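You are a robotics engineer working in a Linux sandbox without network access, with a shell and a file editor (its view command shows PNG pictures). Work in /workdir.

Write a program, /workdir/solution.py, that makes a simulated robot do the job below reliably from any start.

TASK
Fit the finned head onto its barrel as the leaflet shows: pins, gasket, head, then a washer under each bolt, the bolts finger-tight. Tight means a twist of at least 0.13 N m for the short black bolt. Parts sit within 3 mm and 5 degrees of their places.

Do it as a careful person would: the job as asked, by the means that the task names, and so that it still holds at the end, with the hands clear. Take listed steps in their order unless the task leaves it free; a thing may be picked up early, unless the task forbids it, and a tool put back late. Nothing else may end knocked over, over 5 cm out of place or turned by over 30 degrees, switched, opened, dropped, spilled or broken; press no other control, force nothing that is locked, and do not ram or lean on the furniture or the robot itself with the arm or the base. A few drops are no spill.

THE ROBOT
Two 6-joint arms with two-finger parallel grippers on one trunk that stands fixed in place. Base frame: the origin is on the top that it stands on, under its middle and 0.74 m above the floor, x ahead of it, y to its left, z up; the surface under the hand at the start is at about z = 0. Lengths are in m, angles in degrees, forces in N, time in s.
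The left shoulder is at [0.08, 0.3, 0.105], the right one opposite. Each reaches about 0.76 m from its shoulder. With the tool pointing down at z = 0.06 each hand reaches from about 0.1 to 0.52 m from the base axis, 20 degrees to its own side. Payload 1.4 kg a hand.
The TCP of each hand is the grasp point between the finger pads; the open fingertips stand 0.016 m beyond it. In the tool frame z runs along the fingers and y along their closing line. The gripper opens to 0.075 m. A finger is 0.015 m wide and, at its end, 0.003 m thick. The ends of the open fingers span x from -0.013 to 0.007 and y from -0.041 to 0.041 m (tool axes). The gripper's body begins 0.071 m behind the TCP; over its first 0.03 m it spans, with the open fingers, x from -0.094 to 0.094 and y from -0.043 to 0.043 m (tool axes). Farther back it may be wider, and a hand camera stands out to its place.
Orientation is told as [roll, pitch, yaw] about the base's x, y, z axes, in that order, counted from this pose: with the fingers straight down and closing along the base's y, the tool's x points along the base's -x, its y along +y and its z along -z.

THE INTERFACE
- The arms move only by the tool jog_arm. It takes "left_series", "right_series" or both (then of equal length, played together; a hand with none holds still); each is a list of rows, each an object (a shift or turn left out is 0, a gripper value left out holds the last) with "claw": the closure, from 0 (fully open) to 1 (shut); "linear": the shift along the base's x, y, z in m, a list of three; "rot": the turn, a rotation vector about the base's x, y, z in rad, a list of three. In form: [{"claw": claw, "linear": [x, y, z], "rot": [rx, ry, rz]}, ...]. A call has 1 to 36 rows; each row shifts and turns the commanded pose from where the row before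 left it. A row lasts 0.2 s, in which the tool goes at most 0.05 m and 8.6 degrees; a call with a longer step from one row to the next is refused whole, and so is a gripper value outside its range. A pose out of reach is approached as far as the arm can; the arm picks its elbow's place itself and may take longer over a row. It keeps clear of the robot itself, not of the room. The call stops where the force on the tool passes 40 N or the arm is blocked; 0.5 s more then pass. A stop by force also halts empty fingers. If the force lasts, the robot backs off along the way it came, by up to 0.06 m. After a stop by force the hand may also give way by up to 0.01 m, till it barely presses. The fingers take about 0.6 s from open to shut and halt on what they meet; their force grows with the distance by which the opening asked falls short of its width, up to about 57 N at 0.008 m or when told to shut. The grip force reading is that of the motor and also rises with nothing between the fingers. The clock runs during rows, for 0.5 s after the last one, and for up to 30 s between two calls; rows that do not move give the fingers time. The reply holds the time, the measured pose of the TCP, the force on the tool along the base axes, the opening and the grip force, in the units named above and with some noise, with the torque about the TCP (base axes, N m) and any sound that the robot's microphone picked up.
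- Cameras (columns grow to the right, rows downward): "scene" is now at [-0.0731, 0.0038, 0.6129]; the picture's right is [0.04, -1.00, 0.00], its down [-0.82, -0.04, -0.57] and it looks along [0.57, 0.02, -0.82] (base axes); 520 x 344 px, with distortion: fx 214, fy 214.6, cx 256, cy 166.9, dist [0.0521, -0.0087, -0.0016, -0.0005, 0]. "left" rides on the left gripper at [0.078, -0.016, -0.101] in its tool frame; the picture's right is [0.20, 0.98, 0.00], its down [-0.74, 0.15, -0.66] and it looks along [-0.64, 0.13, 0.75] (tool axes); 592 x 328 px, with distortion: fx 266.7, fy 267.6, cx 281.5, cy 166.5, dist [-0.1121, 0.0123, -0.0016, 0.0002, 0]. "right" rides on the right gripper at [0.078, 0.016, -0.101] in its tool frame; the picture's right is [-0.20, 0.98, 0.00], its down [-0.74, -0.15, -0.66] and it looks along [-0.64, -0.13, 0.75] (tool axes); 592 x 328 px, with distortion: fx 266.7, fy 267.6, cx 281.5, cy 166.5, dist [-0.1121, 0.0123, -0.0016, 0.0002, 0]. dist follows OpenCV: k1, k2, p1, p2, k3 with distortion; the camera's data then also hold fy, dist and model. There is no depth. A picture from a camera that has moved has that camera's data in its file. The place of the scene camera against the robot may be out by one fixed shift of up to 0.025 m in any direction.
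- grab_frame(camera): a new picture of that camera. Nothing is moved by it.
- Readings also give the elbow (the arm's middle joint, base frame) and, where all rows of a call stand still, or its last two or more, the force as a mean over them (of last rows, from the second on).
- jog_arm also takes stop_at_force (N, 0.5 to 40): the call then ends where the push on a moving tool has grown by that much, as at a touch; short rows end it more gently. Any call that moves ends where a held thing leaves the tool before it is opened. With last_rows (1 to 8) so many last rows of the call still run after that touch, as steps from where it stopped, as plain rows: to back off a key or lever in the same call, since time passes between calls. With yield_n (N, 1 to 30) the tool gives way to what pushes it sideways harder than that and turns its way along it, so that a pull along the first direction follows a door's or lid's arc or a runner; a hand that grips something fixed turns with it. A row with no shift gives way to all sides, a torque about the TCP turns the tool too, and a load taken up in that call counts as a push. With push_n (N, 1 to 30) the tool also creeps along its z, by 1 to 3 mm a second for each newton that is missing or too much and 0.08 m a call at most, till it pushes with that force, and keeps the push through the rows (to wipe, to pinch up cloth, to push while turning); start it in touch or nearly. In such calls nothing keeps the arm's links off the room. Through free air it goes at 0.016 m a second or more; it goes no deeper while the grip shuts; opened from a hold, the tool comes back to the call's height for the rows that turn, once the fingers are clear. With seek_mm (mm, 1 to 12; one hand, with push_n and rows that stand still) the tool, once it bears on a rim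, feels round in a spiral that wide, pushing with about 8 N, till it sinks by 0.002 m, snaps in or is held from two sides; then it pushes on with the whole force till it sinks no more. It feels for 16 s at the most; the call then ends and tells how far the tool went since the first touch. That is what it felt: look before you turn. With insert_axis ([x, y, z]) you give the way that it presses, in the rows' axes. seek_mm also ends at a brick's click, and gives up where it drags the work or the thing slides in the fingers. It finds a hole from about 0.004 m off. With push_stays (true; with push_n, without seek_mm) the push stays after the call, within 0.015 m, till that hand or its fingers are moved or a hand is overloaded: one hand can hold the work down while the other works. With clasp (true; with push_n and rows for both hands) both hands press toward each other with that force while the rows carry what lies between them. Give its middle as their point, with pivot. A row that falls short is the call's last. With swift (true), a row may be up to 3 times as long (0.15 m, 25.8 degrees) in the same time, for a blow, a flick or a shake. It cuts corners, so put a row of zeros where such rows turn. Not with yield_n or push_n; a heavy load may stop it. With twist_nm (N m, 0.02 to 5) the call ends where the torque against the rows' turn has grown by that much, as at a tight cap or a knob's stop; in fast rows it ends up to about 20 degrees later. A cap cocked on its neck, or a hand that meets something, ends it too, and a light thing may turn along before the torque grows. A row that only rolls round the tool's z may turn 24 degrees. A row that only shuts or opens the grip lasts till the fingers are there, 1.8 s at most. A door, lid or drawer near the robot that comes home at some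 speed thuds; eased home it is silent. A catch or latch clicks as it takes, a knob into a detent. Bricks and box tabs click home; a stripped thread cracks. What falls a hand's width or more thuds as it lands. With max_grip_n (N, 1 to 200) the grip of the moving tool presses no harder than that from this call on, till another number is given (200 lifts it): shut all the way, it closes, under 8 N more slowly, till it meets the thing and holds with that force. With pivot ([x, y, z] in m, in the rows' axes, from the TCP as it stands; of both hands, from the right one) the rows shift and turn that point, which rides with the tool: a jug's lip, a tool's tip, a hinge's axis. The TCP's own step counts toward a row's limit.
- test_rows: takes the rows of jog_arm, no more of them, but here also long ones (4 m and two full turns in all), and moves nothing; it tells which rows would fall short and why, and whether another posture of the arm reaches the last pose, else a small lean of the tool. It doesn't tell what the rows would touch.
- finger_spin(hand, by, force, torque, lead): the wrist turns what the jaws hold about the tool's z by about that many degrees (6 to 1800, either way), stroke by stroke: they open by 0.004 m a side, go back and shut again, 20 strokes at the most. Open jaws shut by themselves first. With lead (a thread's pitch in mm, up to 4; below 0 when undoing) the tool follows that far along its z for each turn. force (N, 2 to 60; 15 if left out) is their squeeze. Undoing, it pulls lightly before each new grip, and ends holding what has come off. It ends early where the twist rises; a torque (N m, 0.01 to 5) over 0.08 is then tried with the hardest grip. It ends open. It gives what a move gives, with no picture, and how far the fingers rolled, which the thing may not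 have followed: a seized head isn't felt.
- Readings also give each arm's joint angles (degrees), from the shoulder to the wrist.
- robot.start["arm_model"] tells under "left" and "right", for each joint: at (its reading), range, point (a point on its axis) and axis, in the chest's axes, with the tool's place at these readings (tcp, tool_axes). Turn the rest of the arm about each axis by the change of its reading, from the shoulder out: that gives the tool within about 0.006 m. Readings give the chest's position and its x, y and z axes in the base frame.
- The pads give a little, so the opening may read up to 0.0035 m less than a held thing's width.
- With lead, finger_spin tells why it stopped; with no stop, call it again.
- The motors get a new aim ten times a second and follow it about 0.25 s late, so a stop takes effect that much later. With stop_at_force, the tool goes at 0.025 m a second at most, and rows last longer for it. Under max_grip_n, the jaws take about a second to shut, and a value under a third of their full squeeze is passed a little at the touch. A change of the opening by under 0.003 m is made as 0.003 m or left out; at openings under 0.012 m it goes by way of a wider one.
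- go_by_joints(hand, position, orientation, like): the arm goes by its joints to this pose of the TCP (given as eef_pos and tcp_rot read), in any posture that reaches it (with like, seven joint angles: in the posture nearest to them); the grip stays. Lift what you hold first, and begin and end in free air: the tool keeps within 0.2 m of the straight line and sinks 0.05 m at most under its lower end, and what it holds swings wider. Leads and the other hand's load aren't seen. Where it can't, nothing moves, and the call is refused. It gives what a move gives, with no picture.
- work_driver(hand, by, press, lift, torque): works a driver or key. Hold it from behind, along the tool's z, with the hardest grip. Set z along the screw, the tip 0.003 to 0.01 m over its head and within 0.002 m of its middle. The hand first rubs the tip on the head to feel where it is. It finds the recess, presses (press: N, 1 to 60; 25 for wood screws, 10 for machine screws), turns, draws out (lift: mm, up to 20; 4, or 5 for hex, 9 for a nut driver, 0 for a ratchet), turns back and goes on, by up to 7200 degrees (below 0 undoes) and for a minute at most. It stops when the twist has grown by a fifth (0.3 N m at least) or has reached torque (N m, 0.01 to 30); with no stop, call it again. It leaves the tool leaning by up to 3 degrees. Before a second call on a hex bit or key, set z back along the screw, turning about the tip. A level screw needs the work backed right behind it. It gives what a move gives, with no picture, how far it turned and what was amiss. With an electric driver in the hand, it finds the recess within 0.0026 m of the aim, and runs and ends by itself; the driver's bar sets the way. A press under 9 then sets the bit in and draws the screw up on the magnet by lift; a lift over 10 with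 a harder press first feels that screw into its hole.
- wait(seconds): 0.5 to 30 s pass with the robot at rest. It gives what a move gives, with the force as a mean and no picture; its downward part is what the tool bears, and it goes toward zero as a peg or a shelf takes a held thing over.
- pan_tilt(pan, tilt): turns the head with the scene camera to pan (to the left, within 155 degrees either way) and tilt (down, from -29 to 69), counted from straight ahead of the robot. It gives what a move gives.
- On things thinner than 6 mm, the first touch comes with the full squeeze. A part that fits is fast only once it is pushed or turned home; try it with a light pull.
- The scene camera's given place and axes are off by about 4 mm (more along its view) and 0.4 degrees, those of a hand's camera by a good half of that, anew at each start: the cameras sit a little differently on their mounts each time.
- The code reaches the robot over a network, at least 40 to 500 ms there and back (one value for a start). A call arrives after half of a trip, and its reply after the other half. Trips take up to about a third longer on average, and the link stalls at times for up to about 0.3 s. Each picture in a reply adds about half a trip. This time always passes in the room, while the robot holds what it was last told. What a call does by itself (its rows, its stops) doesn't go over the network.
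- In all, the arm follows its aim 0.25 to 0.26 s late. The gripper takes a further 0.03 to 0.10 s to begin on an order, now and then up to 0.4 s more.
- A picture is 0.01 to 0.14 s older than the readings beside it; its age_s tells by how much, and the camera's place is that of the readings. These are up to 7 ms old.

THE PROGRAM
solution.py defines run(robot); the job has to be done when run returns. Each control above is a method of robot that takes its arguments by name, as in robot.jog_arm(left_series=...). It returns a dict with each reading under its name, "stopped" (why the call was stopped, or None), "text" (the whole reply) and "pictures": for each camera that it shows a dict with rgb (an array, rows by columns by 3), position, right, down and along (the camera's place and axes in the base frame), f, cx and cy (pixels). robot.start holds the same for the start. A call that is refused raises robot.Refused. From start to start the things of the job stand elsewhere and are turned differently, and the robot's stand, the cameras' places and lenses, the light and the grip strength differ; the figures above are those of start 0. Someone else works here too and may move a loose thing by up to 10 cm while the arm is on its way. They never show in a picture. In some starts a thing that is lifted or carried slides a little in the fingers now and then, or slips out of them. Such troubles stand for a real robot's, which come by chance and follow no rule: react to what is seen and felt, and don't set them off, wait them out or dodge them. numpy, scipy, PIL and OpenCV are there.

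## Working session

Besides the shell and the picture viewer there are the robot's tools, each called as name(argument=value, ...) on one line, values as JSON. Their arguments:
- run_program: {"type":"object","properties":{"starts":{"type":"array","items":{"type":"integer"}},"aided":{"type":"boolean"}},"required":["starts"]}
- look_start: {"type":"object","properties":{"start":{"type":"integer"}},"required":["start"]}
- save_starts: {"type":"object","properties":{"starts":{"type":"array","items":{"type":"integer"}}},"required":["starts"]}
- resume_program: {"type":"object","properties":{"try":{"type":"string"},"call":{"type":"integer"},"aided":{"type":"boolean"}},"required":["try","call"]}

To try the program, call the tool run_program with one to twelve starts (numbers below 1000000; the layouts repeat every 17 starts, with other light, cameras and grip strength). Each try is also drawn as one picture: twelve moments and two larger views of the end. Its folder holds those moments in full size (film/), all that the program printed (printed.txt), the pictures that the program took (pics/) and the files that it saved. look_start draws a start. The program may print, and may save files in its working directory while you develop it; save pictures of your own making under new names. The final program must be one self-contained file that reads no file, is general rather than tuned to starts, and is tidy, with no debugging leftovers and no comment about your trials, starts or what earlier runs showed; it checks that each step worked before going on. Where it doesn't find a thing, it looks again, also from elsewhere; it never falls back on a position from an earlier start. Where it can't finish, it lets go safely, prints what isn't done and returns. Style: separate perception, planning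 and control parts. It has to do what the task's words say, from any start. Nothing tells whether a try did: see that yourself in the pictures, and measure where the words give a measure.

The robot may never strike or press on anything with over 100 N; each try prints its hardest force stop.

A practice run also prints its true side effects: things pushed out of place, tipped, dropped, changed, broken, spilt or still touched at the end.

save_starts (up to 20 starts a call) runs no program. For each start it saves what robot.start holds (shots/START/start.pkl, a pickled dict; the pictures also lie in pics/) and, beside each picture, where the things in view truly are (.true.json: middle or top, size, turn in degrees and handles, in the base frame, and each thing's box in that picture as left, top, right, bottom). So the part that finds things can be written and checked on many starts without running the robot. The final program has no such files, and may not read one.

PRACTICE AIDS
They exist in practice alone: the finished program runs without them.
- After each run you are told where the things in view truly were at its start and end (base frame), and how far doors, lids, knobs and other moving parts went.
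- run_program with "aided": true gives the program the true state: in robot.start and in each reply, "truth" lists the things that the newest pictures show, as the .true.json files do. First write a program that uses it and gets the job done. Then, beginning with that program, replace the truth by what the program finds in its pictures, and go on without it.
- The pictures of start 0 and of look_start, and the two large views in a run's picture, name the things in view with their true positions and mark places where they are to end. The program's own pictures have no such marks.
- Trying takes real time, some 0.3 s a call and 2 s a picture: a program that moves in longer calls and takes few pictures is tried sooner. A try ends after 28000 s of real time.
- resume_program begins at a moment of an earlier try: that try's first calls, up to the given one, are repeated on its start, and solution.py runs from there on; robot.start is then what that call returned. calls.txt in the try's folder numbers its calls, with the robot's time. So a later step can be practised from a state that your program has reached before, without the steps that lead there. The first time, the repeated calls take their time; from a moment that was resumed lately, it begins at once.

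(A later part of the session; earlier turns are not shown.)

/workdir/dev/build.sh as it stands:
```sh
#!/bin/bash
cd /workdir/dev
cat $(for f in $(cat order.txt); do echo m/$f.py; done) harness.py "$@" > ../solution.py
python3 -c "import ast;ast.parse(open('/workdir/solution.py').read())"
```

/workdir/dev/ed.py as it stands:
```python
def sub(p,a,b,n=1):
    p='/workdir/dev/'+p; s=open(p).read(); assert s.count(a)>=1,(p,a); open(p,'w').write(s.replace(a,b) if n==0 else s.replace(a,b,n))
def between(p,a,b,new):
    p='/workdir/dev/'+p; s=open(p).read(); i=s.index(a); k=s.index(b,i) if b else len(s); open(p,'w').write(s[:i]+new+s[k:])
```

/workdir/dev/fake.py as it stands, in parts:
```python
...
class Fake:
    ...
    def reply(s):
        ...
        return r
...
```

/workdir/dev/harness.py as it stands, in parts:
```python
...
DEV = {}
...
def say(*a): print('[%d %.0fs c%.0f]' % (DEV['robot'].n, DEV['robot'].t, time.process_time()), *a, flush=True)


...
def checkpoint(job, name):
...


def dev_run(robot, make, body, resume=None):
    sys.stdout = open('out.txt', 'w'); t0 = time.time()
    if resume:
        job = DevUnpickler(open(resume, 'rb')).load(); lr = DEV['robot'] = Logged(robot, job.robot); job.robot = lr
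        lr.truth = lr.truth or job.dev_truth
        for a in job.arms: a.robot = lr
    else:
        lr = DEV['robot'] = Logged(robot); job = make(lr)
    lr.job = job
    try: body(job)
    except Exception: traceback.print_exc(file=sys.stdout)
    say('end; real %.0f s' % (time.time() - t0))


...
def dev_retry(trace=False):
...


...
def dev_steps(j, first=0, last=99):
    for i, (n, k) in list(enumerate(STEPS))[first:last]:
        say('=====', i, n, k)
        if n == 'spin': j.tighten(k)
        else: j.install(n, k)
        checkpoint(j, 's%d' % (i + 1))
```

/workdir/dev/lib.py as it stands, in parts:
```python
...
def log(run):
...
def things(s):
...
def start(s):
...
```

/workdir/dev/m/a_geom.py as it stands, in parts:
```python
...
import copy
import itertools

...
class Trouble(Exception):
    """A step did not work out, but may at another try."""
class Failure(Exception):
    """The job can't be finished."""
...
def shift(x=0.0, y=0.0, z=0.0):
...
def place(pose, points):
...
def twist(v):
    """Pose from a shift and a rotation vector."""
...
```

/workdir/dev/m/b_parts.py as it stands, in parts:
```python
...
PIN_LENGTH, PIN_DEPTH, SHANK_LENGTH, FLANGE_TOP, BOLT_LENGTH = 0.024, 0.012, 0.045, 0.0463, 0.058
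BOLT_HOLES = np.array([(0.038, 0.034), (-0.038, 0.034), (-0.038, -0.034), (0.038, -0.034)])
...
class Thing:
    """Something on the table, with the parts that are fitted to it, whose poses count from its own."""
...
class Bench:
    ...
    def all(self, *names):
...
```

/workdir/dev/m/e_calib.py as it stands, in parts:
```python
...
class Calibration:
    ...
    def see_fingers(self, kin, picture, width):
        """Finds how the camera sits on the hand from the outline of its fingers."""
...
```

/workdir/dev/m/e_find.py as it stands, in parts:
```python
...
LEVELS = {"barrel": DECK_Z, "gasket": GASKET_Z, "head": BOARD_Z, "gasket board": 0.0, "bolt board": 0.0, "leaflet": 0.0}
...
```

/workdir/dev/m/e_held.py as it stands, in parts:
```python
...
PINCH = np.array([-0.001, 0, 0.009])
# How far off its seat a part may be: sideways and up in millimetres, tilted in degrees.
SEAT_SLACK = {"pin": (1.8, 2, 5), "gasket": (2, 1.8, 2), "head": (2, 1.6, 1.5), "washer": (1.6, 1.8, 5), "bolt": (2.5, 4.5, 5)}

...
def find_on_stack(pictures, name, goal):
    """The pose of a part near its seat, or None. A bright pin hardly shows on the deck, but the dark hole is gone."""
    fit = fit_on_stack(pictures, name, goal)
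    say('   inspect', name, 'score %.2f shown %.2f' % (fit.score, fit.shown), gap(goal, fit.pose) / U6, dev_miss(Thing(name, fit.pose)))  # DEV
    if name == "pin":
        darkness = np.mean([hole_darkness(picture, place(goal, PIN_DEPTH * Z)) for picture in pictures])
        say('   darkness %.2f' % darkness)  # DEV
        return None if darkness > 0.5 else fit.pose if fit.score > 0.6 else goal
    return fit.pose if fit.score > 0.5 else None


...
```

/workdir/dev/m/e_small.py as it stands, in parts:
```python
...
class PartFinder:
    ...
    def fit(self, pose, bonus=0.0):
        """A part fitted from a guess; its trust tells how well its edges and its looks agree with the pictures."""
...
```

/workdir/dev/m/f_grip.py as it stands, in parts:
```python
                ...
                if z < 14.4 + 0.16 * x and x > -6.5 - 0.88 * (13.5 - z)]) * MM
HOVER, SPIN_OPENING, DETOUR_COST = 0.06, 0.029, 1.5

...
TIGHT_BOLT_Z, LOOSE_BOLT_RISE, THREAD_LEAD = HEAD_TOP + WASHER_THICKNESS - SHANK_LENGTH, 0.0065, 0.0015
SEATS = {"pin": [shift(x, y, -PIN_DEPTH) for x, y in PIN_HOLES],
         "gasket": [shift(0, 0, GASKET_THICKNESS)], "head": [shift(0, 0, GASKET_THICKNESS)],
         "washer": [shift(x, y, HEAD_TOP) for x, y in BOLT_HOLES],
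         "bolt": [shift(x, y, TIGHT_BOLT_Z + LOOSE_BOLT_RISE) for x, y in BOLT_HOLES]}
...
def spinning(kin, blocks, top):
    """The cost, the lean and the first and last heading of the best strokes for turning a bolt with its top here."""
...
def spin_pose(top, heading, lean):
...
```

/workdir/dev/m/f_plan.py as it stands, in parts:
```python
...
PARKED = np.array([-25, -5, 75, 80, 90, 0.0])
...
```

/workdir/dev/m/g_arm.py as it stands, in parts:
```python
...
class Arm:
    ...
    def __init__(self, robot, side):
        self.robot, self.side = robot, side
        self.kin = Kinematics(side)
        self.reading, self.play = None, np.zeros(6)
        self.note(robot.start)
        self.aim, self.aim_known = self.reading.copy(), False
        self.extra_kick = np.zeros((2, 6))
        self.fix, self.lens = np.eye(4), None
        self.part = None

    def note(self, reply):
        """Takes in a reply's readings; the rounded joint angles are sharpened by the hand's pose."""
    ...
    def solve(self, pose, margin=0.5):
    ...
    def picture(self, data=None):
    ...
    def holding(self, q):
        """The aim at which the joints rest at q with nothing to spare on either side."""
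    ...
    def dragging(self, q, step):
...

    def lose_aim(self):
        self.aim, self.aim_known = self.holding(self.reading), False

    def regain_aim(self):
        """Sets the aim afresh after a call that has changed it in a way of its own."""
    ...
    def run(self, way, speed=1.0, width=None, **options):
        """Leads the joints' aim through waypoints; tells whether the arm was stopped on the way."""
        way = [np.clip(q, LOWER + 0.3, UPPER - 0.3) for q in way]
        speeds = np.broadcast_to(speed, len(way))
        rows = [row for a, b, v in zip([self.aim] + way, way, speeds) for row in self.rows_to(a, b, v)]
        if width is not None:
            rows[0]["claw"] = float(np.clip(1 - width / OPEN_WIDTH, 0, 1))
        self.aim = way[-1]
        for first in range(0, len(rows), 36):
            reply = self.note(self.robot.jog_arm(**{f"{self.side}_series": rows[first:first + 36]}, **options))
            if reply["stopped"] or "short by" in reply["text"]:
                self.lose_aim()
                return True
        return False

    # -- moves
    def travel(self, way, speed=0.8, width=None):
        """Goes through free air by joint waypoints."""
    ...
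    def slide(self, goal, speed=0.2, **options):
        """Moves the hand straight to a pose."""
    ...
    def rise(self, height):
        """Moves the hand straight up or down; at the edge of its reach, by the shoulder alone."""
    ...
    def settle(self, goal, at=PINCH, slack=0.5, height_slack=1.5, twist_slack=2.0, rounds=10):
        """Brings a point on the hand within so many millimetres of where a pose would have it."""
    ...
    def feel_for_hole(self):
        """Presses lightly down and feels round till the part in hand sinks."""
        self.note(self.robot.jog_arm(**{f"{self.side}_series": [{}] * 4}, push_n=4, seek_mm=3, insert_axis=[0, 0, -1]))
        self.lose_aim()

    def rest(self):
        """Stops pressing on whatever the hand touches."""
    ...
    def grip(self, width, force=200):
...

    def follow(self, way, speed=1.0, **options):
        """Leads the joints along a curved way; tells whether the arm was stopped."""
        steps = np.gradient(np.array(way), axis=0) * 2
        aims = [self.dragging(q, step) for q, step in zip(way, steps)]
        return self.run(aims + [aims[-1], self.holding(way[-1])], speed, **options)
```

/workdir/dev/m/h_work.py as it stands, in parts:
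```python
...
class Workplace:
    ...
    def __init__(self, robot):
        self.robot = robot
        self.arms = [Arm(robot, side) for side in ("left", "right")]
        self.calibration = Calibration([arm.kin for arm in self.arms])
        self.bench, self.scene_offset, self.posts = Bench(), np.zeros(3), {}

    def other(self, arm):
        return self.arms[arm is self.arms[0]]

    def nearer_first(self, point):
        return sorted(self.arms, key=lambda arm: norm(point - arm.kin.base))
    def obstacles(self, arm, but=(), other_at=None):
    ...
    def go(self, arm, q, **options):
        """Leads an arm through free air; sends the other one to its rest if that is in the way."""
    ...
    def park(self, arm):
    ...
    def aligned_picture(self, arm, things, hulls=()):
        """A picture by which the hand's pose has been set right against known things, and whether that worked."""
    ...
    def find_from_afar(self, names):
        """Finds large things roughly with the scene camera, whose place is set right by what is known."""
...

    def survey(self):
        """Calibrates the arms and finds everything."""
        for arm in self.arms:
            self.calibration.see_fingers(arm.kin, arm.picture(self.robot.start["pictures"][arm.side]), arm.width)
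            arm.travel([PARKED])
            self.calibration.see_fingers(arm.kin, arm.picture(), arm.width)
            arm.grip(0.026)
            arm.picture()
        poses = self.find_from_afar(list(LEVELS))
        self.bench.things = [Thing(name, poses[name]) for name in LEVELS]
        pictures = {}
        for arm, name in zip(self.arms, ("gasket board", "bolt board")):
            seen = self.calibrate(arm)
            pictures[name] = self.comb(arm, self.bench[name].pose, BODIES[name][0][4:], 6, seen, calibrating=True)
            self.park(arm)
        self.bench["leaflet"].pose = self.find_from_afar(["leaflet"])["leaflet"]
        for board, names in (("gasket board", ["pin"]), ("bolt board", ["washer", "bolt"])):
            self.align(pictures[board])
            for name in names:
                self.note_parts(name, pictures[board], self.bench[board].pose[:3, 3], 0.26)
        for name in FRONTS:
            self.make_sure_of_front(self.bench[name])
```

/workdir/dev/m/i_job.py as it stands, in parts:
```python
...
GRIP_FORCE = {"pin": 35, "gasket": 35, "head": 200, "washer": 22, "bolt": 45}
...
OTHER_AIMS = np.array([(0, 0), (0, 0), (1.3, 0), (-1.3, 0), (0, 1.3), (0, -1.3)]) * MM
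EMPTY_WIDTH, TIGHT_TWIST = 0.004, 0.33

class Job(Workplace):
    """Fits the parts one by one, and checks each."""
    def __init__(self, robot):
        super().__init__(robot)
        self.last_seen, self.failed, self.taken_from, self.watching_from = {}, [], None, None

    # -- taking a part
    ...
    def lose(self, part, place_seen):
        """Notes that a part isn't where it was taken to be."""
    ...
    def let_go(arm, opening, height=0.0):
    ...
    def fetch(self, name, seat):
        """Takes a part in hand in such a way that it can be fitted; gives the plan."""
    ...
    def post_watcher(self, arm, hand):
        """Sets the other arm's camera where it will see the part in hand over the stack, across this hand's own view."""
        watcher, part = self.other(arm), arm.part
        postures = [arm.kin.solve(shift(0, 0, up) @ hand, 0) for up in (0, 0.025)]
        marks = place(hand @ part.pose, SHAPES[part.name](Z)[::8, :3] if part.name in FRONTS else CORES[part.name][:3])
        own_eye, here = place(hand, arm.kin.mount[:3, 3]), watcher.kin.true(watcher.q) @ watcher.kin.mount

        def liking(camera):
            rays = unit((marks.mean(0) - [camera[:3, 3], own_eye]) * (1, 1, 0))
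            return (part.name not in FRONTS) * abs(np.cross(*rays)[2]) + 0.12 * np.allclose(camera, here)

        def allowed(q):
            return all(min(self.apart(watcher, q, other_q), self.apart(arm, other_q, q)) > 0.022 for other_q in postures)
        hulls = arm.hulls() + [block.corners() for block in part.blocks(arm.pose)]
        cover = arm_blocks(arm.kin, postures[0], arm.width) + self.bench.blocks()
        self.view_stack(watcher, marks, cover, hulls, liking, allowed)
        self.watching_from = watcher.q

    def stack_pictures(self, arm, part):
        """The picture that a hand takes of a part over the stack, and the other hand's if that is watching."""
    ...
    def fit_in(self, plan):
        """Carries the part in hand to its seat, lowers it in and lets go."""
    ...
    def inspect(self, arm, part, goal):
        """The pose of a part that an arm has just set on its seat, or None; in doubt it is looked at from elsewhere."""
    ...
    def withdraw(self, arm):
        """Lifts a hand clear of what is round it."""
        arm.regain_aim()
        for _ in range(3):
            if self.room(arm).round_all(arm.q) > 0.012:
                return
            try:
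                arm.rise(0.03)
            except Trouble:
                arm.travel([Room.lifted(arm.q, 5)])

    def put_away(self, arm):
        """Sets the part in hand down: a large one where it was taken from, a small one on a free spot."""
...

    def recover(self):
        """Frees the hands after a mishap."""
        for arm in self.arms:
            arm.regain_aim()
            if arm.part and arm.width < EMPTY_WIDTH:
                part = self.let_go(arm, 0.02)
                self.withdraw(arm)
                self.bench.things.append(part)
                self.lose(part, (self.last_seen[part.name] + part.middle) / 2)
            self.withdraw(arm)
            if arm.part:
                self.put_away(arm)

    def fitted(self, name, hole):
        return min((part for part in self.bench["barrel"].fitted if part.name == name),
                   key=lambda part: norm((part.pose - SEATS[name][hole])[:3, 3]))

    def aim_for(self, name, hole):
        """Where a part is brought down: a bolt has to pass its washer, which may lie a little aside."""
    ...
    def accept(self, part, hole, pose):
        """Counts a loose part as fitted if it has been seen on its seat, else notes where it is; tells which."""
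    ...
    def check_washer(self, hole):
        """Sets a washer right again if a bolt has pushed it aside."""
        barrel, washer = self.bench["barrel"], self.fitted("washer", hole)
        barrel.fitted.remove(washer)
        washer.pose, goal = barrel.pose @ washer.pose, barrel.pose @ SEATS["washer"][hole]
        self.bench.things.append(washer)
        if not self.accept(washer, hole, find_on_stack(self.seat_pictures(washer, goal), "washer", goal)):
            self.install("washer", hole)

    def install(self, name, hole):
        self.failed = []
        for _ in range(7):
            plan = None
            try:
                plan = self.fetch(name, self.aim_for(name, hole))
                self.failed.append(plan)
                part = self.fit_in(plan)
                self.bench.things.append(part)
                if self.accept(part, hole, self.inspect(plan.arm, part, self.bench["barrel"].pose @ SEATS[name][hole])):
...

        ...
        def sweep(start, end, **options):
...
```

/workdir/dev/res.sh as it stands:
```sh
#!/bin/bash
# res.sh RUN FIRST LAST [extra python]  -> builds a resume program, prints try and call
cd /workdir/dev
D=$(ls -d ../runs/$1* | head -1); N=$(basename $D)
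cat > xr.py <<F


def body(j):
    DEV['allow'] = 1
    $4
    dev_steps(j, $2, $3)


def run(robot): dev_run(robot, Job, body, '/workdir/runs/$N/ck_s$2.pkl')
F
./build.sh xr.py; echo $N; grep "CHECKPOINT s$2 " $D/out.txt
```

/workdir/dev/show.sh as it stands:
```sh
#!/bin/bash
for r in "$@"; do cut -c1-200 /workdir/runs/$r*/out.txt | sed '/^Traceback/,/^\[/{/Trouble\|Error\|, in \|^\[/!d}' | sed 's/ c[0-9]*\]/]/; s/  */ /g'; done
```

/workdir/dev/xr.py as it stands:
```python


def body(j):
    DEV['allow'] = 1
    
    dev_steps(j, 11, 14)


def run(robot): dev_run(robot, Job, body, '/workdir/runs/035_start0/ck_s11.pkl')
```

```bash
cd /workdir/dev; cat > t1.py <<'E'
from lib import *
for run in ('027','035','039'):
  n=0
  for name,k,r,x in log(run)[1:]:
    s='left'
    if (name=='jog_arm' and s+'_series' in k and len(k[s+'_series'])>6 or r.get('stopped') or name=='go_by_joints') and x['n']<656 and not 519<x['n']<522 and (run!='035' or x['n']<519) and (run!='027' or x['n']>45):
        q=np.delete(r[s+'_joint angles'],2)
        print(run,x['n'],name,k.get('hand',''),'q',q,'aim-q',x[s][3]-q,(r['stopped'] or '')[:30])
E
python3 t1.py | cut -c1-170
```

```text
027 54 jog_arm  q [-28.4  -7.6 120.7  44.1  90.1   1.3] aim-q [-0.01 -0.31  0.05  0.19  0.2  -0.29] 
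027 56 jog_arm  q [-28.5  -5.5 127.7  35.3  90.3   1.2] aim-q [-0.08  0.05 -0.31  0.18  0.09 -0.34] 
027 59 jog_arm  q [-28.5  -3.1 130.7  30.4  90.6   1.1] aim-q [-0.04 -0.12  0.05 -0.19 -0.25 -0.32] 
027 61 jog_arm  q [-28.2  -6.7 120.   44.9  90.7   1.2] aim-q [-0.04 -0.22 -0.28 -0.02 -0.05 -0.04] 
027 64 jog_arm  q [ 45.7  -1.6 103.1  55.3  89.5   2.2] aim-q [ 0.38 -0.07 -0.2   0.32  0.32  0.55] 
027 67 jog_arm  q [ 46.2  -0.9 106.5  51.7  90.    2.8] aim-q [ 0.09 -0.27 -0.07 -0.07  0.16  0.14] 
027 72 jog_arm  q [ 46.2   2.2 106.2  52.1  89.9   3.3] aim-q [ 0.02  1.36 -0.01 -0.08  0.04 -0.37] 
027 75 jog_arm  q [46.1  2.2 97.2 61.1 89.9  3.1] aim-q [ 0.03 -0.21 -0.27  0.07  0.01 -0.18] 
027 79 jog_arm  q [12.5 13.7 96.5 47.3 90.9  1.9] aim-q [-0.1   0.16 -0.26 -0.55 -0.28 -0.41] 
027 81 jog_arm  q [ 12.5  16.1 102.3  39.2  90.6   1.9] aim-q [-0.17 -0.31  0.25 -0.31 -0.01 -0.14] 
027 85 jog_arm  q [ 12.2  17.4 105.5  34.4  90.2   1.9] aim-q [-0.16 -0.19  0.29 -0.37 -0.18 -0.23] 
027 89 jog_arm  q [12.3 15.4 94.8 47.6 90.6  1.9] aim-q [-0.02 -0.71 -0.08  0.15  0.   -0.18] 
027 92 jog_arm  q [34.   8.8 92.3 56.3 89.2  1. ] aim-q [ 0.28 -0.33 -0.15 -0.13  0.08 -0.02] 
027 95 jog_arm  q [34.2  8.7 96.  52.2 89.5  1.1] aim-q [ 0.18 -0.36  0.53 -0.68 -0.03 -0.02] 
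027 117 jog_arm  q [34.  12.7 92.2 56.3 88.3  0.1] aim-q [-0.07  1.13  0.36 -0.22  0.03 -0.21] 
027 120 jog_arm  q [34.  12.8 83.6 64.9 88.3  0.1] aim-q [-0.03  0.15 -0.92  0.45  0.19 -0.25] 
027 123 jog_arm  q [33.8 17.6 74.4 74.  85.4 -9.9] aim-q [-0.12 -0.1  -0.45  0.17 -0.2  -0.18] 
027 126 jog_arm  q [ 33.4  13.2  84.5  71.7 103.3 -72.4] aim-q [-0.16 -0.46  0.39 -0.19 -0.08 -0.23] 
027 128 jog_arm  q [ 8.6 19.7 84.1 69.  61.2 57.9] aim-q [-0.38 -0.53  0.49 -0.83 -0.55  0.6 ] 
027 130 jog_arm  q [40.8 24.1 71.3 76.1 84.9 62.5] aim-q [ 0.17 -0.69  0.62 -0.58  0.01  0.12] 
027 132 jog_arm  q [59.5  0.  98.8 73.7 99.5 64.4] aim-q [ 0.08 -0.21 -0.24  0.22  0.17  0.13] 
027 134 jog_arm  q [  9.4 -12.8 134.9  16.1  97.1   7.6] aim-q [-0.13 -0.28 -0.16 -0.31 -0.45 -0.54] 
027 136 jog_arm  q [ 18.9  -2.4 106.7  66.8 104.  -49.1] aim-q [ 0.08  0.09 -0.23  0.29  0.39 -0.32] 
027 138 jog_arm  q [ 5.5 16.  83.1 70.8 85.4 74.1] aim-q [-0.13 -0.26 -0.31 -0.19  0.03  0.25] 
027 140 jog_arm  q [ 7.   5.5 98.7 72.6 73.9  0.9] aim-q [ 0.13 -0.21  0.02 -0.06 -0.18 -0.  ] 
027 142 jog_arm  q [-23.3  28.4  69.2  71.9  64.6  68.8] aim-q [-0.03 -0.35 -0.08 -0.12  0.02  0.47] 
027 144 jog_arm  q [20.2 22.4 68.1 81.9 80.8 24.6] aim-q [ 0.25  0.23  0.17 -0.05 -0.1   0.04] 
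027 146 jog_arm  q [ 11.7   8.3  95.4  67.  103.9 -52.1] aim-q [-0.12 -0.07  0.03 -0.09  0.12  0.03] 
027 148 jog_arm  q [ 1.9 14.7 83.9 77.9 74.   2. ] aim-q [-0.03 -0.35  0.04 -0.08 -0.01  0.43] 
027 150 jog_arm  q [ 8.1 28.7 66.8 74.3 85.2 73.3] aim-q [ 0.25 -0.27 -0.02 -0.4   0.02  0.49] 
027 152 jog_arm  q [  4.8  -8.5 112.4  57.8  81.2  76.9] aim-q [-0.08  0.12 -0.2  -0.01 -0.06  0.27] 
027 154 jog_arm  q [ 25.4 -14.8 115.8  74.2  80.6  -8.4] aim-q [ 0.12  0.02  0.03 -0.12 -0.09  0.03] 
027 156 jog_arm  q [ 33.1   4.4 102.7  75.  116.8 -60.5] aim-q [ 0.2   0.34 -0.6  -0.06  0.23  0.08] 
027 158 jog_arm  q [ 41.2 -16.1 111.6  82.2  79.4  52.9] aim-q [ 0.01 -0.25  0.33 -0.3  -0.18  0.2 ] 
027 160 jog_arm  q [-40.6  26.1  97.2  80.6  51.6  27.2] aim-q [-0.07 -0.57  0.51  0.34 -0.27  0.22] 
027 162 jog_arm  q [-14.7  14.1  85.7  80.2  66.5  29.8] aim-q [ 0.2   0.2  -0.35 -0.06 -0.09  0.09] 
027 164 jog_arm  q [  0.4 -13.  119.3  66.3 105.4 -44.8] aim-q [ 0.14  0.18 -0.01 -0.13  0.2   0.05] 
027 166 jog_arm  q [-39.7  18.9  82.   69.2  64.8  67.3] aim-q [-0.07 -0.34  0.29 -0.6  -0.17  0.45] 
027 168 jog_arm  q [  0.7 -18.7 115.7  62.4  84.9  69.4] aim-q [-0.21 -0.41  0.24 -0.11 -0.29 -0.18] 
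027 170 jog_arm  q [-20.   -1.  103.8  66.8  86.7  75.7] aim-q [-0.11 -0.   -0.27 -0.3  -0.34  0.18] 
027 172 jog_arm  q [-24.5  -7.1 108.4  73.3  88.9   1.5] aim-q [-0.14 -0.48  0.35 -0.12 -0.15 -0.06] 
027 174 jog_arm  q [-51.8   2.5 103.2  83.   86.4 -40.7] aim-q [-0.4  -0.17 -0.15 -0.16 -0.07 -0.46] 
027 176 jog_arm  q [-19.9  -4.8 104.1  71.8  87.9 -89.6] aim-q [ 0.14  0.17 -0.24  0.16  0.06  0.05] 
027 178 jog_arm  q [-25.7  17.1  83.8  74.1  82.3  -4.3] aim-q [-0.28 -0.12 -0.42  0.03 -0.18 -0.01] 
027 180 jog_arm  q [-14.   35.   57.   77.8  85.9  73.6] aim-q [-0.05 -0.48  0.28 -0.5  -0.17  0.23] 
027 182 jog_arm  q [-41.6  30.7  68.1  71.5  62.8  62.4] aim-q [-0.37 -0.67  0.45 -0.17 -0.5  -0.34] 
027 184 jog_arm  q [-17.8  14.1  90.2  71.1  84.6  53.7] aim-q [ 0.04 -0.24  0.29 -0.27 -0.2  -0.01] 
027 186 jog_arm  q [  4.6  -8.1 112.   58.2  81.2  77. ] aim-q [ 0.12 -0.28  0.2  -0.41 -0.06  0.17] 
027 188 jog_arm  q [ 25.6 -14.6 115.6  74.   80.6  -8.2] aim-q [-0.08 -0.18  0.23  0.08 -0.09 -0.17] 
027 190 jog_arm  q [ 33.3   4.7 102.7  74.8 117.1 -60.3] aim-q [ 0.    0.04 -0.6   0.14 -0.07 -0.12] 
027 192 jog_arm  q [ 40.9 -15.9 111.5  82.2  79.5  52.8] aim-q [ 0.31 -0.45  0.43 -0.3  -0.28  0.3 ] 
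027 194 jog_arm  q [-40.6  24.8  98.9  79.3  51.9  28.5] aim-q [-0.28 -0.37 -0.18  0.59 -0.45 -0.01] 
027 196 jog_arm  q [-14.5  14.6  85.6  80.2  66.7  29.8] aim-q [-0.07 -0.37 -0.15 -0.08 -0.29  0.08] 
027 198 jog_arm  q [  0.6 -12.6 119.1  66.3 105.7 -44.4] aim-q [-0.15 -0.26  0.22 -0.12 -0.09 -0.33] 
027 200 jog_arm  q [-39.6  18.8  82.3  69.   65.   67.8] aim-q [-0.25 -0.28  0.03 -0.41 -0.37 -0.05] 
027 202 jog_arm  q [  0.4 -18.5 115.2  62.7  84.8  69.2] aim-q [ 0.02 -0.68  0.78 -0.39 -0.19  0.03] 
027 204 jog_arm  q [-20.   -0.9 104.   66.5  86.5  75.6] aim-q [-0.11 -0.1  -0.47  0.   -0.14  0.28] 
027 206 jog_arm  q [-24.3  -7.8 108.8  73.4  89.    1.7] aim-q [-0.34  0.22 -0.05 -0.22 -0.25 -0.26] 
027 208 jog_arm  q [-52.2   2.4 103.1  83.1  86.6 -41.1] aim-q [ 0.   -0.07 -0.05 -0.26 -0.27 -0.06] 
027 210 jog_arm  q [-20.   -4.8 104.4  71.7  87.9 -89.6] aim-q [ 0.24  0.17 -0.54  0.26  0.06  0.05] 
027 212 jog_arm  q [-25.7  17.4  83.6  74.1  82.2  -4.4] aim-q [-0.28 -0.42 -0.22  0.03 -0.08  0.09] 
027 214 jog_arm  q [-13.9  34.8  57.6  77.5  85.9  73.9] aim-q [-0.15 -0.28 -0.32 -0.2  -0.17 -0.07] 
027 216 jog_arm  q [-41.6  30.2  68.4  71.7  62.8  62.3] aim-q [-0.37 -0.17  0.15 -0.37 -0.5  -0.24] 
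027 218 jog_arm  q [-17.7  14.1  90.3  71.   84.6  53.9] aim-q [-0.06 -0.24  0.19 -0.17 -0.2  -0.21] 
027 220 jog_arm  q [  4.5  -7.9 111.8  58.1  81.2  76.8] aim-q [ 0.22 -0.48  0.4  -0.31 -0.06  0.37] 
027 222 jog_arm  q [ 25.6 -14.4 115.5  73.9  80.7  -8.1] aim-q [-0.08 -0.38  0.33  0.18 -0.19 -0.27] 
027 224 jog_arm  q [ 33.1   4.6 102.5  74.8 116.9 -60.7] aim-q [ 0.2   0.14 -0.4   0.14  0.13  0.28] 
027 226 jog_arm  q [ 41.2 -16.1 112.1  81.8  79.3  52.8] aim-q [ 0.01 -0.25 -0.17  0.1  -0.08  0.3 ] 
027 228 jog_arm  q [20.3 22.9 68.2 82.8 80.9 24.3] aim-q [ 0.15 -0.27  0.07 -0.95 -0.2   0.34] 
027 230 jog_arm  q [ 2.3 14.9 83.3 78.1 74.3  2.7] aim-q [-0.43 -0.55  0.64 -0.28 -0.31 -0.27] 
027 232 jog_arm  q [ 11.7   8.4  95.7  66.7 104.1 -52. ] aim-q [-0.12 -0.17 -0.27  0.21 -0.08 -0.07] 
027 234 jog_arm  q [  6.7  29.   63.5  79.   87.1 -90. ] aim-q [-0.01  0.19 -1.02  0.48  0.2   0.13] 
027 236 jog_arm  q [45.9 23.5 73.8 72.3 84.9 72.7] aim-q [ 0.36 -0.35  0.07 -0.57 -0.46  0.84] 
027 238 jog_arm  q [49.  14.8 87.2 73.8 73.7  2.1] aim-q [-0.01 -0.66  0.43  0.25 -0.68 -0.36] 
027 240 jog_arm  q [54.1 12.8 86.3 72.2 84.8 61.9] aim-q [-0.02 -0.49  0.08 -0.21 -0.18  0.21] 
027 242 jog_arm  q [ 45.5  25.1  71.7  77.6  99.8 -60. ] aim-q [-0.47 -0.06 -0.77  0.69  0.35 -0.39] 
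027 244 jog_arm  q [ 30.6  37.8  53.1  74.6  93.5 -47.1] aim-q [-0.3   0.04 -0.91  0.54 -0.22  0.07] 
027 246 jog_arm  q [53.  26.  66.3 79.8 99.1 63.1] aim-q [ 0.14 -0.46  0.41  0.09  0.46  0.52] 
027 248 jog_arm  q [24.9 44.9 44.  73.  80.9 77.4] aim-q [-0.03 -0.3  -0.22 -0.12 -0.03  0.36] 
027 250 jog_arm  q [40.4 52.1 32.9 82.9 60.  69.4] aim-q [ 0.16 -1.41  1.83 -1.27 -0.28  0.17] 
027 252 jog_arm  q [-24.6  -5.4  75.5  79.3  90.3   0.2] aim-q [-0.4   0.25 -0.7   0.63 -0.3  -0.2 ] 
035 303 jog_arm  q [-24.8  -4.6  74.5  80.1  90.1   0. ] aim-q [-0.2  -0.56  0.3  -0.18 -0.1   0.  ] 
035 330 jog_arm  q [ 61.5 -39.9 101.8  81.8 101.2  55.8] aim-q [ 0.33 -0.31 -0.21 -0.07  0.21 -0.1 ] 
035 388 jog_arm  q [ 21.2 -20.  100.2  73.8  66.3  -2.1] aim-q [-0.16  0.05 -0.03 -0.07 -0.28 -0.37] 
035 451 jog_arm  q [  8.1 -29.2 109.2  75.1  55.5 -37.3] aim-q [-0.05 -0.31  0.18 -0.03 -0.13  0.08] 
035 500 jog_arm  q [ 40.7 -43.1 106.9  75.1  88.   18.9] aim-q [ 0.96 -0.2  -0.16  0.33  0.26  0.7 ] 
039 504 jog_arm  q [ 41.3 -43.  106.7  75.3  88.1  19.5] aim-q [ 0.36 -0.3   0.04  0.13  0.16  0.1 ] 
039 523 jog_arm  q [ 41.  -43.  106.6  75.3  88.1  19.5] aim-q [ 0.66 -0.3   0.14  0.13  0.16  0.1 ] stopped in row 4 (right hand):
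039 524 go_by_joints right q [ 41.  -43.  106.6  75.3  88.1  19.5] aim-q [ 0.66 -0.3   0.14  0.13  0.16  0.1 ] 
039 531 jog_arm  q [-24.3  -4.2  74.   80.2  91.3   1.1] aim-q [-0.7  -0.95  0.8  -0.27 -1.3  -1.1 ] 
039 641 jog_arm  q [-24.4  -4.2  73.6  80.3  90.9   0.9] aim-q [-0.6  -0.95  1.2  -0.37 -0.9  -0.9 ] stopped in row 3 (right hand):
039 643 go_by_joints right q [-24.4  -4.2  73.6  80.3  90.9   1. ] aim-q [-0.6  -0.95  1.2  -0.37 -0.9  -1.  ] 
039 651 jog_arm  q [ 34.1  16.5  70.6  86.1 106.1  60. ] aim-q [ 0.61 -1.03  1.13 -0.92  0.16  0.14] 
039 653 jog_arm  q [ 34.2  14.9  79.8  78.3 106.3  60. ] aim-q [ 0.69 -1.24  1.51 -1.08  0.14 -0.2 ] 
```

```bash
cd /workdir/dev; python3 - <<'E'
from ed import *
sub('m/g_arm.py','''        self.part = None

    def note''','''        self.part = self.partner = None

    def note''')
sub('m/g_arm.py','''            if reply["stopped"] or "short by" in reply["text"]:
                self.lose_aim()
                return True
        return False
''','''            if reply["stopped"] or "short by" in reply["text"]:
                self.lose_aims()
                return True
        return False
''')
sub('m/g_arm.py','''    def lose_aim(self):
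        self.aim, self.aim_known = self.holding(self.reading), False
''','''    def lose_aims(self):
        """Notes that a stop has set the aims of both arms to where they stood."""
        for arm in (self, self.partner):
            arm.aim, arm.aim_known = arm.holding(arm.reading), False
''')
sub('m/g_arm.py','''insert_axis=[0, 0, -1]))
        self.lose_aim()''','''insert_axis=[0, 0, -1]))
        self.lose_aims()''')
between('m/g_arm.py','    def follow(',None,'''    def sweep(self, way, width, force=200):
        """Opens or shuts the fingers, and then leads the joints briskly along a curved way."""
        self.regain_aim()
        steps = np.gradient(np.array(way), axis=0)
        aims = [self.dragging(q, step) for q, step in zip(way, steps)]
        if self.run([self.aim] + aims + [aims[-1], self.holding(way[-1])], 2.2, width, max_grip_n=force, swift=True):
            raise Trouble("the arm was stopped in a turn")
''')
sub('m/h_work.py','''        self.calibration = Calibration''','''        self.arms[0].partner, self.arms[1].partner = self.arms[::-1]
        self.calibration = Calibration''')
sub('m/h_work.py','''    def other(self, arm):
        return self.arms[arm is self.arms[0]]

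''','')
for f in ('m/h_work.py','m/i_job.py'): sub(f,'self.other(arm)','arm.partner',0)
between('m/h_work.py','    def survey(self):','        poses = self.find_from_afar(list(LEVELS))','''    def look_at_hands(self):
        """Finds how the cameras sit on the hands, and takes the arms out of the scene camera's view."""
        for arm in self.arms:
            self.calibration.see_fingers(arm.kin, arm.picture(self.robot.start["pictures"][arm.side]), arm.width)
            arm.travel([PARKED])
            self.calibration.see_fingers(arm.kin, arm.picture(), arm.width)
            arm.grip(0.026)
            arm.picture()

    def survey(self):
        """Calibrates the arms and finds everything."""
        for arm in self.arms:
            self.park(arm)
''')
sub('m/f_grip.py','HOVER, SPIN_OPENING, DETOUR_COST = 0.06, 0.029, 1.5','HOVER, SPIN_OPENING, DETOUR_COST = 0.06, 0.031, 1.5')
sub('m/e_held.py','"bolt": (2.5, 4.5, 5)','"bolt": (2.5, 3, 5)')
between('m/i_job.py','    def install(self',None,'''    def fit_part(self, name, hole):
        """Makes one try at fitting a part."""
        if name == "bolt" and self.failed and not any(map(self.is_on_stack, self.bench.all(name))):
            self.check_washer(hole)
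        plan = self.fetch(name, self.aim_for(name, hole))
        self.failed.append(plan)
        part = self.fit_in(plan)
        self.bench.things.append(part)
        if not self.accept(part, hole, self.inspect(plan.arm, part, self.bench["barrel"].pose @ SEATS[name][hole])):
            raise Trouble(f"the {name} isn't on its seat")
        self.failed = []

    # -- turning the bolts

    def plan_strokes(self, bolt, top):
        """The arm that turns a bolt best, its hand's lean, and the headings at which each stroke begins and ends."""
        barrel = self.bench["barrel"]
        barrel.fitted.remove(bolt)
        plans = [(*spinning(arm.kin, self.obstacles(arm, other_at=PARKED), top), arm) for arm in self.arms]
        barrel.fitted.append(bolt)
        cost, *strokes, arm = min(plans, key=lambda plan: plan[0])
        if not strokes:
            raise Failure("no arm can turn a bolt")
        say('SPIN', arm.side, 'cost %.1f' % cost, strokes[0], strokes[1] - strokes[2])  # DEV
        return arm, *strokes

    def tighten(self, hole):
        """Turns a bolt down stroke by stroke; near the end of its thread, each stroke feels for the twist."""
        barrel, bolt = self.bench["barrel"], self.fitted("bolt", hole)
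        tight = shift(0, 0, -LOOSE_BOLT_RISE) @ SEATS["bolt"][hole]
        top = place(barrel.pose @ tight, BOLT_LENGTH * Z)
        arm, lean, first, last = self.plan_strokes(bolt, top)

        def hand(heading, up=0.0):
            return spin_pose(top + Z * (up + max(LOOSE_BOLT_RISE - self.turned[hole] / 360 * THREAD_LEAD, 0)), heading, lean)

        def stroke(step):
            return [arm.solve(hand(heading)) for heading in np.linspace(first, last, round((first - last) / step) + 1)]
        self.park(arm.partner)
        self.go(arm, arm.kin.solve(hand(first, 0.03), 0), width=SPIN_OPENING)
        self.aligned_picture(arm, [barrel])
        arm.slide(hand(first))
        near_end = self.turned[hole] > 0
        while True:
            arm.settle(hand(first), slack=2.5, height_slack=2, twist_slack=8, rounds=3)
            if not near_end:
                arm.sweep(stroke(15), 0, SPIN_GRIP)
            elif self.feels_tight(arm, stroke(6)):
                break
            self.turned[hole] += first - last
            say('   stroke', '%.0f' % self.turned[hole], 'w', arm.width, 'Tz', arm.torque[2], (place(arm.pose, PINCH) - place(hand(last), PINCH)) * 1e3, 'F', arm.force)  # DEV
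            if not 0.013 < arm.width < 0.022:
                raise Trouble("the fingers don't hold the bolt's head")
            if self.turned[hole] > 2 * USUAL_TURN:
                self.turned[hole] = 0
                raise Trouble("a bolt doesn't get tight")
            near_end = arm.torque[2] > 0.6 * TIGHT_TWIST or self.turned[hole] > USUAL_TURN
            arm.sweep(stroke(15)[::-1], SPIN_OPENING)
        arm.grip(SPIN_OPENING)
        arm.rise(0.04)
        bolt.pose = tight
        pose = find_on_stack(self.stack_pictures(arm, Thing("bolt", barrel.pose @ tight)), "bolt", barrel.pose @ tight)
        if pose is not None and (pose - barrel.pose @ tight)[2, 3] > 0.003:
            raise Trouble("a bolt is stuck before it is down")

    @staticmethod
    def feels_tight(arm, way):
        """Turns a bolt in small steps with a firm grip; tells whether the twist rises as at a tight bolt."""
        arm.grip(0, GRIP_FORCE["bolt"])
        for last, q in zip(way, way[1:]):
            arm.run([arm.dragging(q, q - last)] * 2)
            say('      twist', arm.torque[2], arm.width)  # DEV
            if arm.torque[2] > TIGHT_TWIST and 0.013 < arm.width < 0.022:
                arm.rest()
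                return True
        return False

    # -- the whole job

    def persist(self, step, *arguments, tries=3):
        """Tries a step till it works."""
        for _ in range(tries):
            try:
                self.recover()
                return step(*arguments)
            except (Trouble, self.robot.Refused) as trouble:
                print(f"trying again, because {trouble}")
                dev_retry(True)  # DEV
        raise Failure("it went wrong again and again")

    def finish(self):
        """Lets go of all, and takes the hands out of the way."""
        self.persist(lambda: [self.park(arm) for arm in self.arms])


def run(robot):
    job = Job(robot)
    steps = [("look at the hands", job.look_at_hands), ("find the parts", lambda: job.persist(job.survey))]
    steps += [(f"fit {name} {hole + 1}", functools.partial(job.persist, job.fit_part, name, hole, tries=8))
              for name in ("pin", "gasket", "head", "washer", "bolt") for hole in range(len(SEATS[name]))]
    steps += [(f"tighten bolt {hole + 1}", functools.partial(job.persist, job.tighten, hole)) for hole in (0, 2, 1, 3)]
    try:
        while steps:
            steps[0][1]()
            steps.pop(0)
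    except (Failure, Trouble) as failure:
        print(f"giving up, because {failure}")
    try:
        job.finish()
    except Failure:
        steps.append(("clear the hands", None))
    print("not done: " + ", ".join(name for name, _ in steps) if steps else "the job is done")
''')
sub('m/i_job.py','self.install("washer", hole)','self.persist(self.fit_part, "washer", hole, tries=4)')
sub('m/i_job.py','EMPTY_WIDTH, TIGHT_TWIST = 0.004, 0.33','''EMPTY_WIDTH, SPIN_GRIP = 0.004, 25
# The twist that proves a bolt tight in spite of the joints' friction, and the turn by which its thread is used up.
TIGHT_TWIST, USUAL_TURN = 0.3, 1750''')
sub('m/i_job.py','''self.last_seen, self.failed, self.taken_from, self.watching_from = {}, [], None, None''','''self.last_seen, self.failed, self.taken_from, self.watching_from = {}, [], None, None
        self.turned = [0] * len(BOLT_HOLES)''')
between('m/i_job.py','    def recover(self):','    def fitted(self','''    def recover(self):
        """Frees the hands after a mishap."""
        for arm in self.arms:
            if arm.part and arm.width < EMPTY_WIDTH:
                part = self.let_go(arm, 0.02)
                self.withdraw(arm)
                self.bench.things.append(part)
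                self.lose(part, (self.last_seen[part.name] + part.middle) / 2)
            elif not arm.part and arm.is_shut:
                arm.grip(arm.width + 0.012)
            self.withdraw(arm)
            if arm.part:
                self.put_away(arm)

''')
sub('m/i_job.py','''        """Lifts a hand clear of what is round it."""
        arm.regain_aim()
''','''        """Lifts a hand clear of what is round it."""
''')
sub('m/g_arm.py','''        if width is not None:
            rows[0]["claw"]''','''        if width is not None:
            self.is_shut = width == 0
            rows[0]["claw"]''')
sub('m/g_arm.py','self.part = self.partner = None','self.part, self.partner, self.is_shut = None, None, False')
sub('m/a_geom.py','import itertools','import functools\nimport itertools')
sub('harness.py','''        if n == 'spin': j.tighten(k)
        else: j.install(n, k)''','''        if n == 'spin': j.persist(j.tighten, k)
        else: j.persist(j.fit_part, n, k, tries=8)''')
sub('harness.py','''        for a in job.arms: a.robot = lr
''','''        for a in job.arms: a.robot = lr
        job.arms[0].partner, job.arms[1].partner = job.arms[::-1]; job.__dict__.setdefault('turned', [0] * 4)
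        for a in job.arms: a.__dict__.setdefault('is_shut', False)
''')
E
cat x11.py; ./res.sh 039 12 14 "[setattr(a,'aim_known',False) for a in j.arms]"
```

```text
def body(j):
    j.survey(); checkpoint(j, 's0'); dev_steps(j, 0, 4)


def run(robot): dev_run(robot, Job, body)
039_start0
[530 946s c7] CHECKPOINT s12 call 530
```

```bash
cd /workdir/dev; python3 - <<'E'
from ed import *
sub('m/i_job.py','''        for _ in range(tries):
            try:
                self.recover()
                return step(*arguments)''','''        for attempt in range(tries):
            try:
                if attempt:
                    self.recover()
                return step(*arguments)''')
sub('m/i_job.py','''    def finish(self):
        """Lets go of all, and takes the hands out of the way."""
        self.persist(lambda: [self.park(arm) for arm in self.arms])
''','''    def clear_hands(self):
        """Lets go of all, and takes the hands out of the way."""
        self.recover()
        for arm in self.arms:
            self.park(arm)
''')
sub('m/i_job.py','job.finish()','job.persist(job.clear_hands)')
E
./res.sh 039 12 13 "[setattr(a,'aim_known',False) for a in j.arms]"
```

```text
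039_start0
[530 946s c7] CHECKPOINT s12 call 530
```

resume_program(try="039_start0", call=530)

```text
start 0: the program ran to its end; ended at 1082 s after 46 calls; force stops 0; side effects: none; picture: runs/040_start0/film.png
truly, at the start (base frame, m): finned cylinder barrel middle [0.321, 0.064, 0.045], turned -163.0 degrees; locating pin middle [0.311, 0.442, 0.012], turned -25.0 degrees; locating pin middle [0.44, 0.215, 0.02], turned 163.0 degrees; copper head gasket middle [0.379, 0.336, 0.023], turned -89.0 degrees; finned cylinder head middle [0.279, -0.151, 0.036], turned 166.0 degrees; thick washer middle [0.313, -0.247, 0.018], turned -90.0 degrees; thick washer middle [0.313, -0.297, 0.018], turned -90.0 degrees; thick washer middle [0.373, -0.247, 0.018], turned -90.0 degrees; thick washer middle [0.373, -0.297, 0.018], turned -90.0 degrees; short black bolt middle [0.443, -0.116, 0.037], turned -90.0 degrees; short black bolt middle [0.443, -0.166, 0.037], turned -90.0 degrees; short black bolt middle [0.425, -0.31, 0.016], turned 56.0 degrees; short black bolt middle [0.54, -0.212, 0.008], turned 44.0 degrees; gasket board middle [0.378, 0.301, 0.011], turned -89.0 degrees; bolt board middle [0.368, -0.191, 0.019], turned -90.0 degrees; leaflet middle [0.609, 0.106, 0.133], turned -89.0 degrees
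truly, at the end (base frame, m): finned cylinder barrel middle [0.321, 0.064, 0.045], turned -163.0 degrees; copper head gasket middle [0.318, 0.075, 0.091], turned -163.0 degrees; finned cylinder head middle [0.321, 0.065, 0.12], turned -164.0 degrees; thick washer middle [0.348, 0.108, 0.126], turned -78.0 degrees; thick washer middle [0.295, 0.021, 0.126], turned -46.0 degrees; thick washer middle [0.367, 0.043, 0.126], turned -44.0 degrees; thick washer middle [0.275, 0.086, 0.126], turned -22.0 degrees; short black bolt middle [0.367, 0.043, 0.118], turned -64.0 degrees; short black bolt middle [0.295, 0.021, 0.111], turned 98.0 degrees; short black bolt middle [0.347, 0.108, 0.118], turned -94.0 degrees; short black bolt middle [0.275, 0.086, 0.118], turned 157.0 degrees; bolt board middle [0.368, -0.191, 0.019], turned -90.0 degrees; gasket board middle [0.378, 0.301, 0.011], turned -89.0 degrees; leaflet middle [0.609, 0.106, 0.133], turned -89.0 degrees
```

```bash
cd /workdir/dev; ./show.sh 040 | grep -v "register\|view merit\| miss \|at grip" | cut -c1-140 | head -60
```

```text
[530 0s] ===== 12 spin 0
[530 0s] SPIN right cost 1.2 20 120.0
[537 964s] stroke 120 w 0.0161 Tz 0.07 [-0.64 -0.78 -0.72] F [-0.3 -1.8 0.3]
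[539 971s] stroke 240 w 0.0161 Tz 0.04 [ 0.19 -0.87 -0.33] F [-0.3 -1.8 -0.3]
[541 978s] stroke 360 w 0.0161 Tz 0.02 [ 0.73 -0.98 -0.36] F [ 0.3 -0.8 -0.1]
[543 986s] stroke 480 w 0.0161 Tz 0.03 [-1.35 -0.94 0.37] F [ 0. 0. -1.2]
[545 993s] stroke 600 w 0.0161 Tz 0.0 [ 0.65 -0.89 -0.49] F [-0.3 -1.7 0.7]
[547 1000s] stroke 720 w 0.0161 Tz 0.06 [-0.3 -0.98 -0.23] F [-0.9 -2.2 -0.4]
[549 1008s] stroke 840 w 0.0161 Tz 0.07 [ 0.02 -0.81 -0.27] F [-0.2 -0.6 -0.5]
[552 1017s] stroke 960 w 0.0161 Tz 0.06 [ 1.17 -1.1 0.5 ] F [ 0. -1.1 -1.6]
[554 1024s] stroke 1080 w 0.0161 Tz 0.04 [-0.6 -1.28 0.04] F [ 0.3 -0.8 0.4]
[556 1031s] stroke 1200 w 0.0161 Tz 0.05 [-0.69 -0.73 -0.98] F [-0.3 -0.4 -0.4]
[558 1038s] stroke 1320 w 0.0161 Tz 0.03 [ 1.29 -0.96 -1.22] F [ 0.1 -0.2 -0.1]
[560 1046s] stroke 1440 w 0.0163 Tz 0.06 [-0.26 -0.97 -1.7 ] F [-0.5 -2.5 -1.7]
[563 1055s] stroke 1560 w 0.0161 Tz 0.07 [ 1.05 -1.32 0.93] F [-0.3 -1.2 -0.1]
[566 1064s] stroke 1680 w 0.0177 Tz 0.26 [ 2.79 -1.73 -0.05] F [-0.2 -1.4 0.4]
[571 1074s] twist 0.41 0.0178
[575 1080s] inspect bolt score 0.45 shown 1.00 [ 0.55 -1.03 -0.45 0.37 0.23 0. ] {vs true [ 0.3 -1.8 -6.4] tilt 0}
[576 1082s] CHECKPOINT s13 call 576
[576 1082s] end; real 335 s
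```

```bash
cd /workdir/dev; python3 - <<'E'
from ed import *
sub('m/e_held.py','return fit.pose if fit.score > 0.5 else None','return fit.pose if fit.score > (0.4 if name == "bolt" else 0.5) else None')
E
cat > x11.py <<'E'


def body(j):
    DEV['max_calls'] = 1150
    try:
        j.look_at_hands(); j.persist(j.survey); checkpoint(j, 's0'); dev_steps(j)
    except (Trouble, Failure) as e: say('GAVE UP', e)
    j.persist(j.clear_hands)


def run(robot): dev_run(robot, Job, body)
E
./build.sh x11.py; df -h /workdir | tail -1; du -sh ../runs
```

```text
/dev/vda        252G  3.4G   78G   5% /
1.8G	../runs
```

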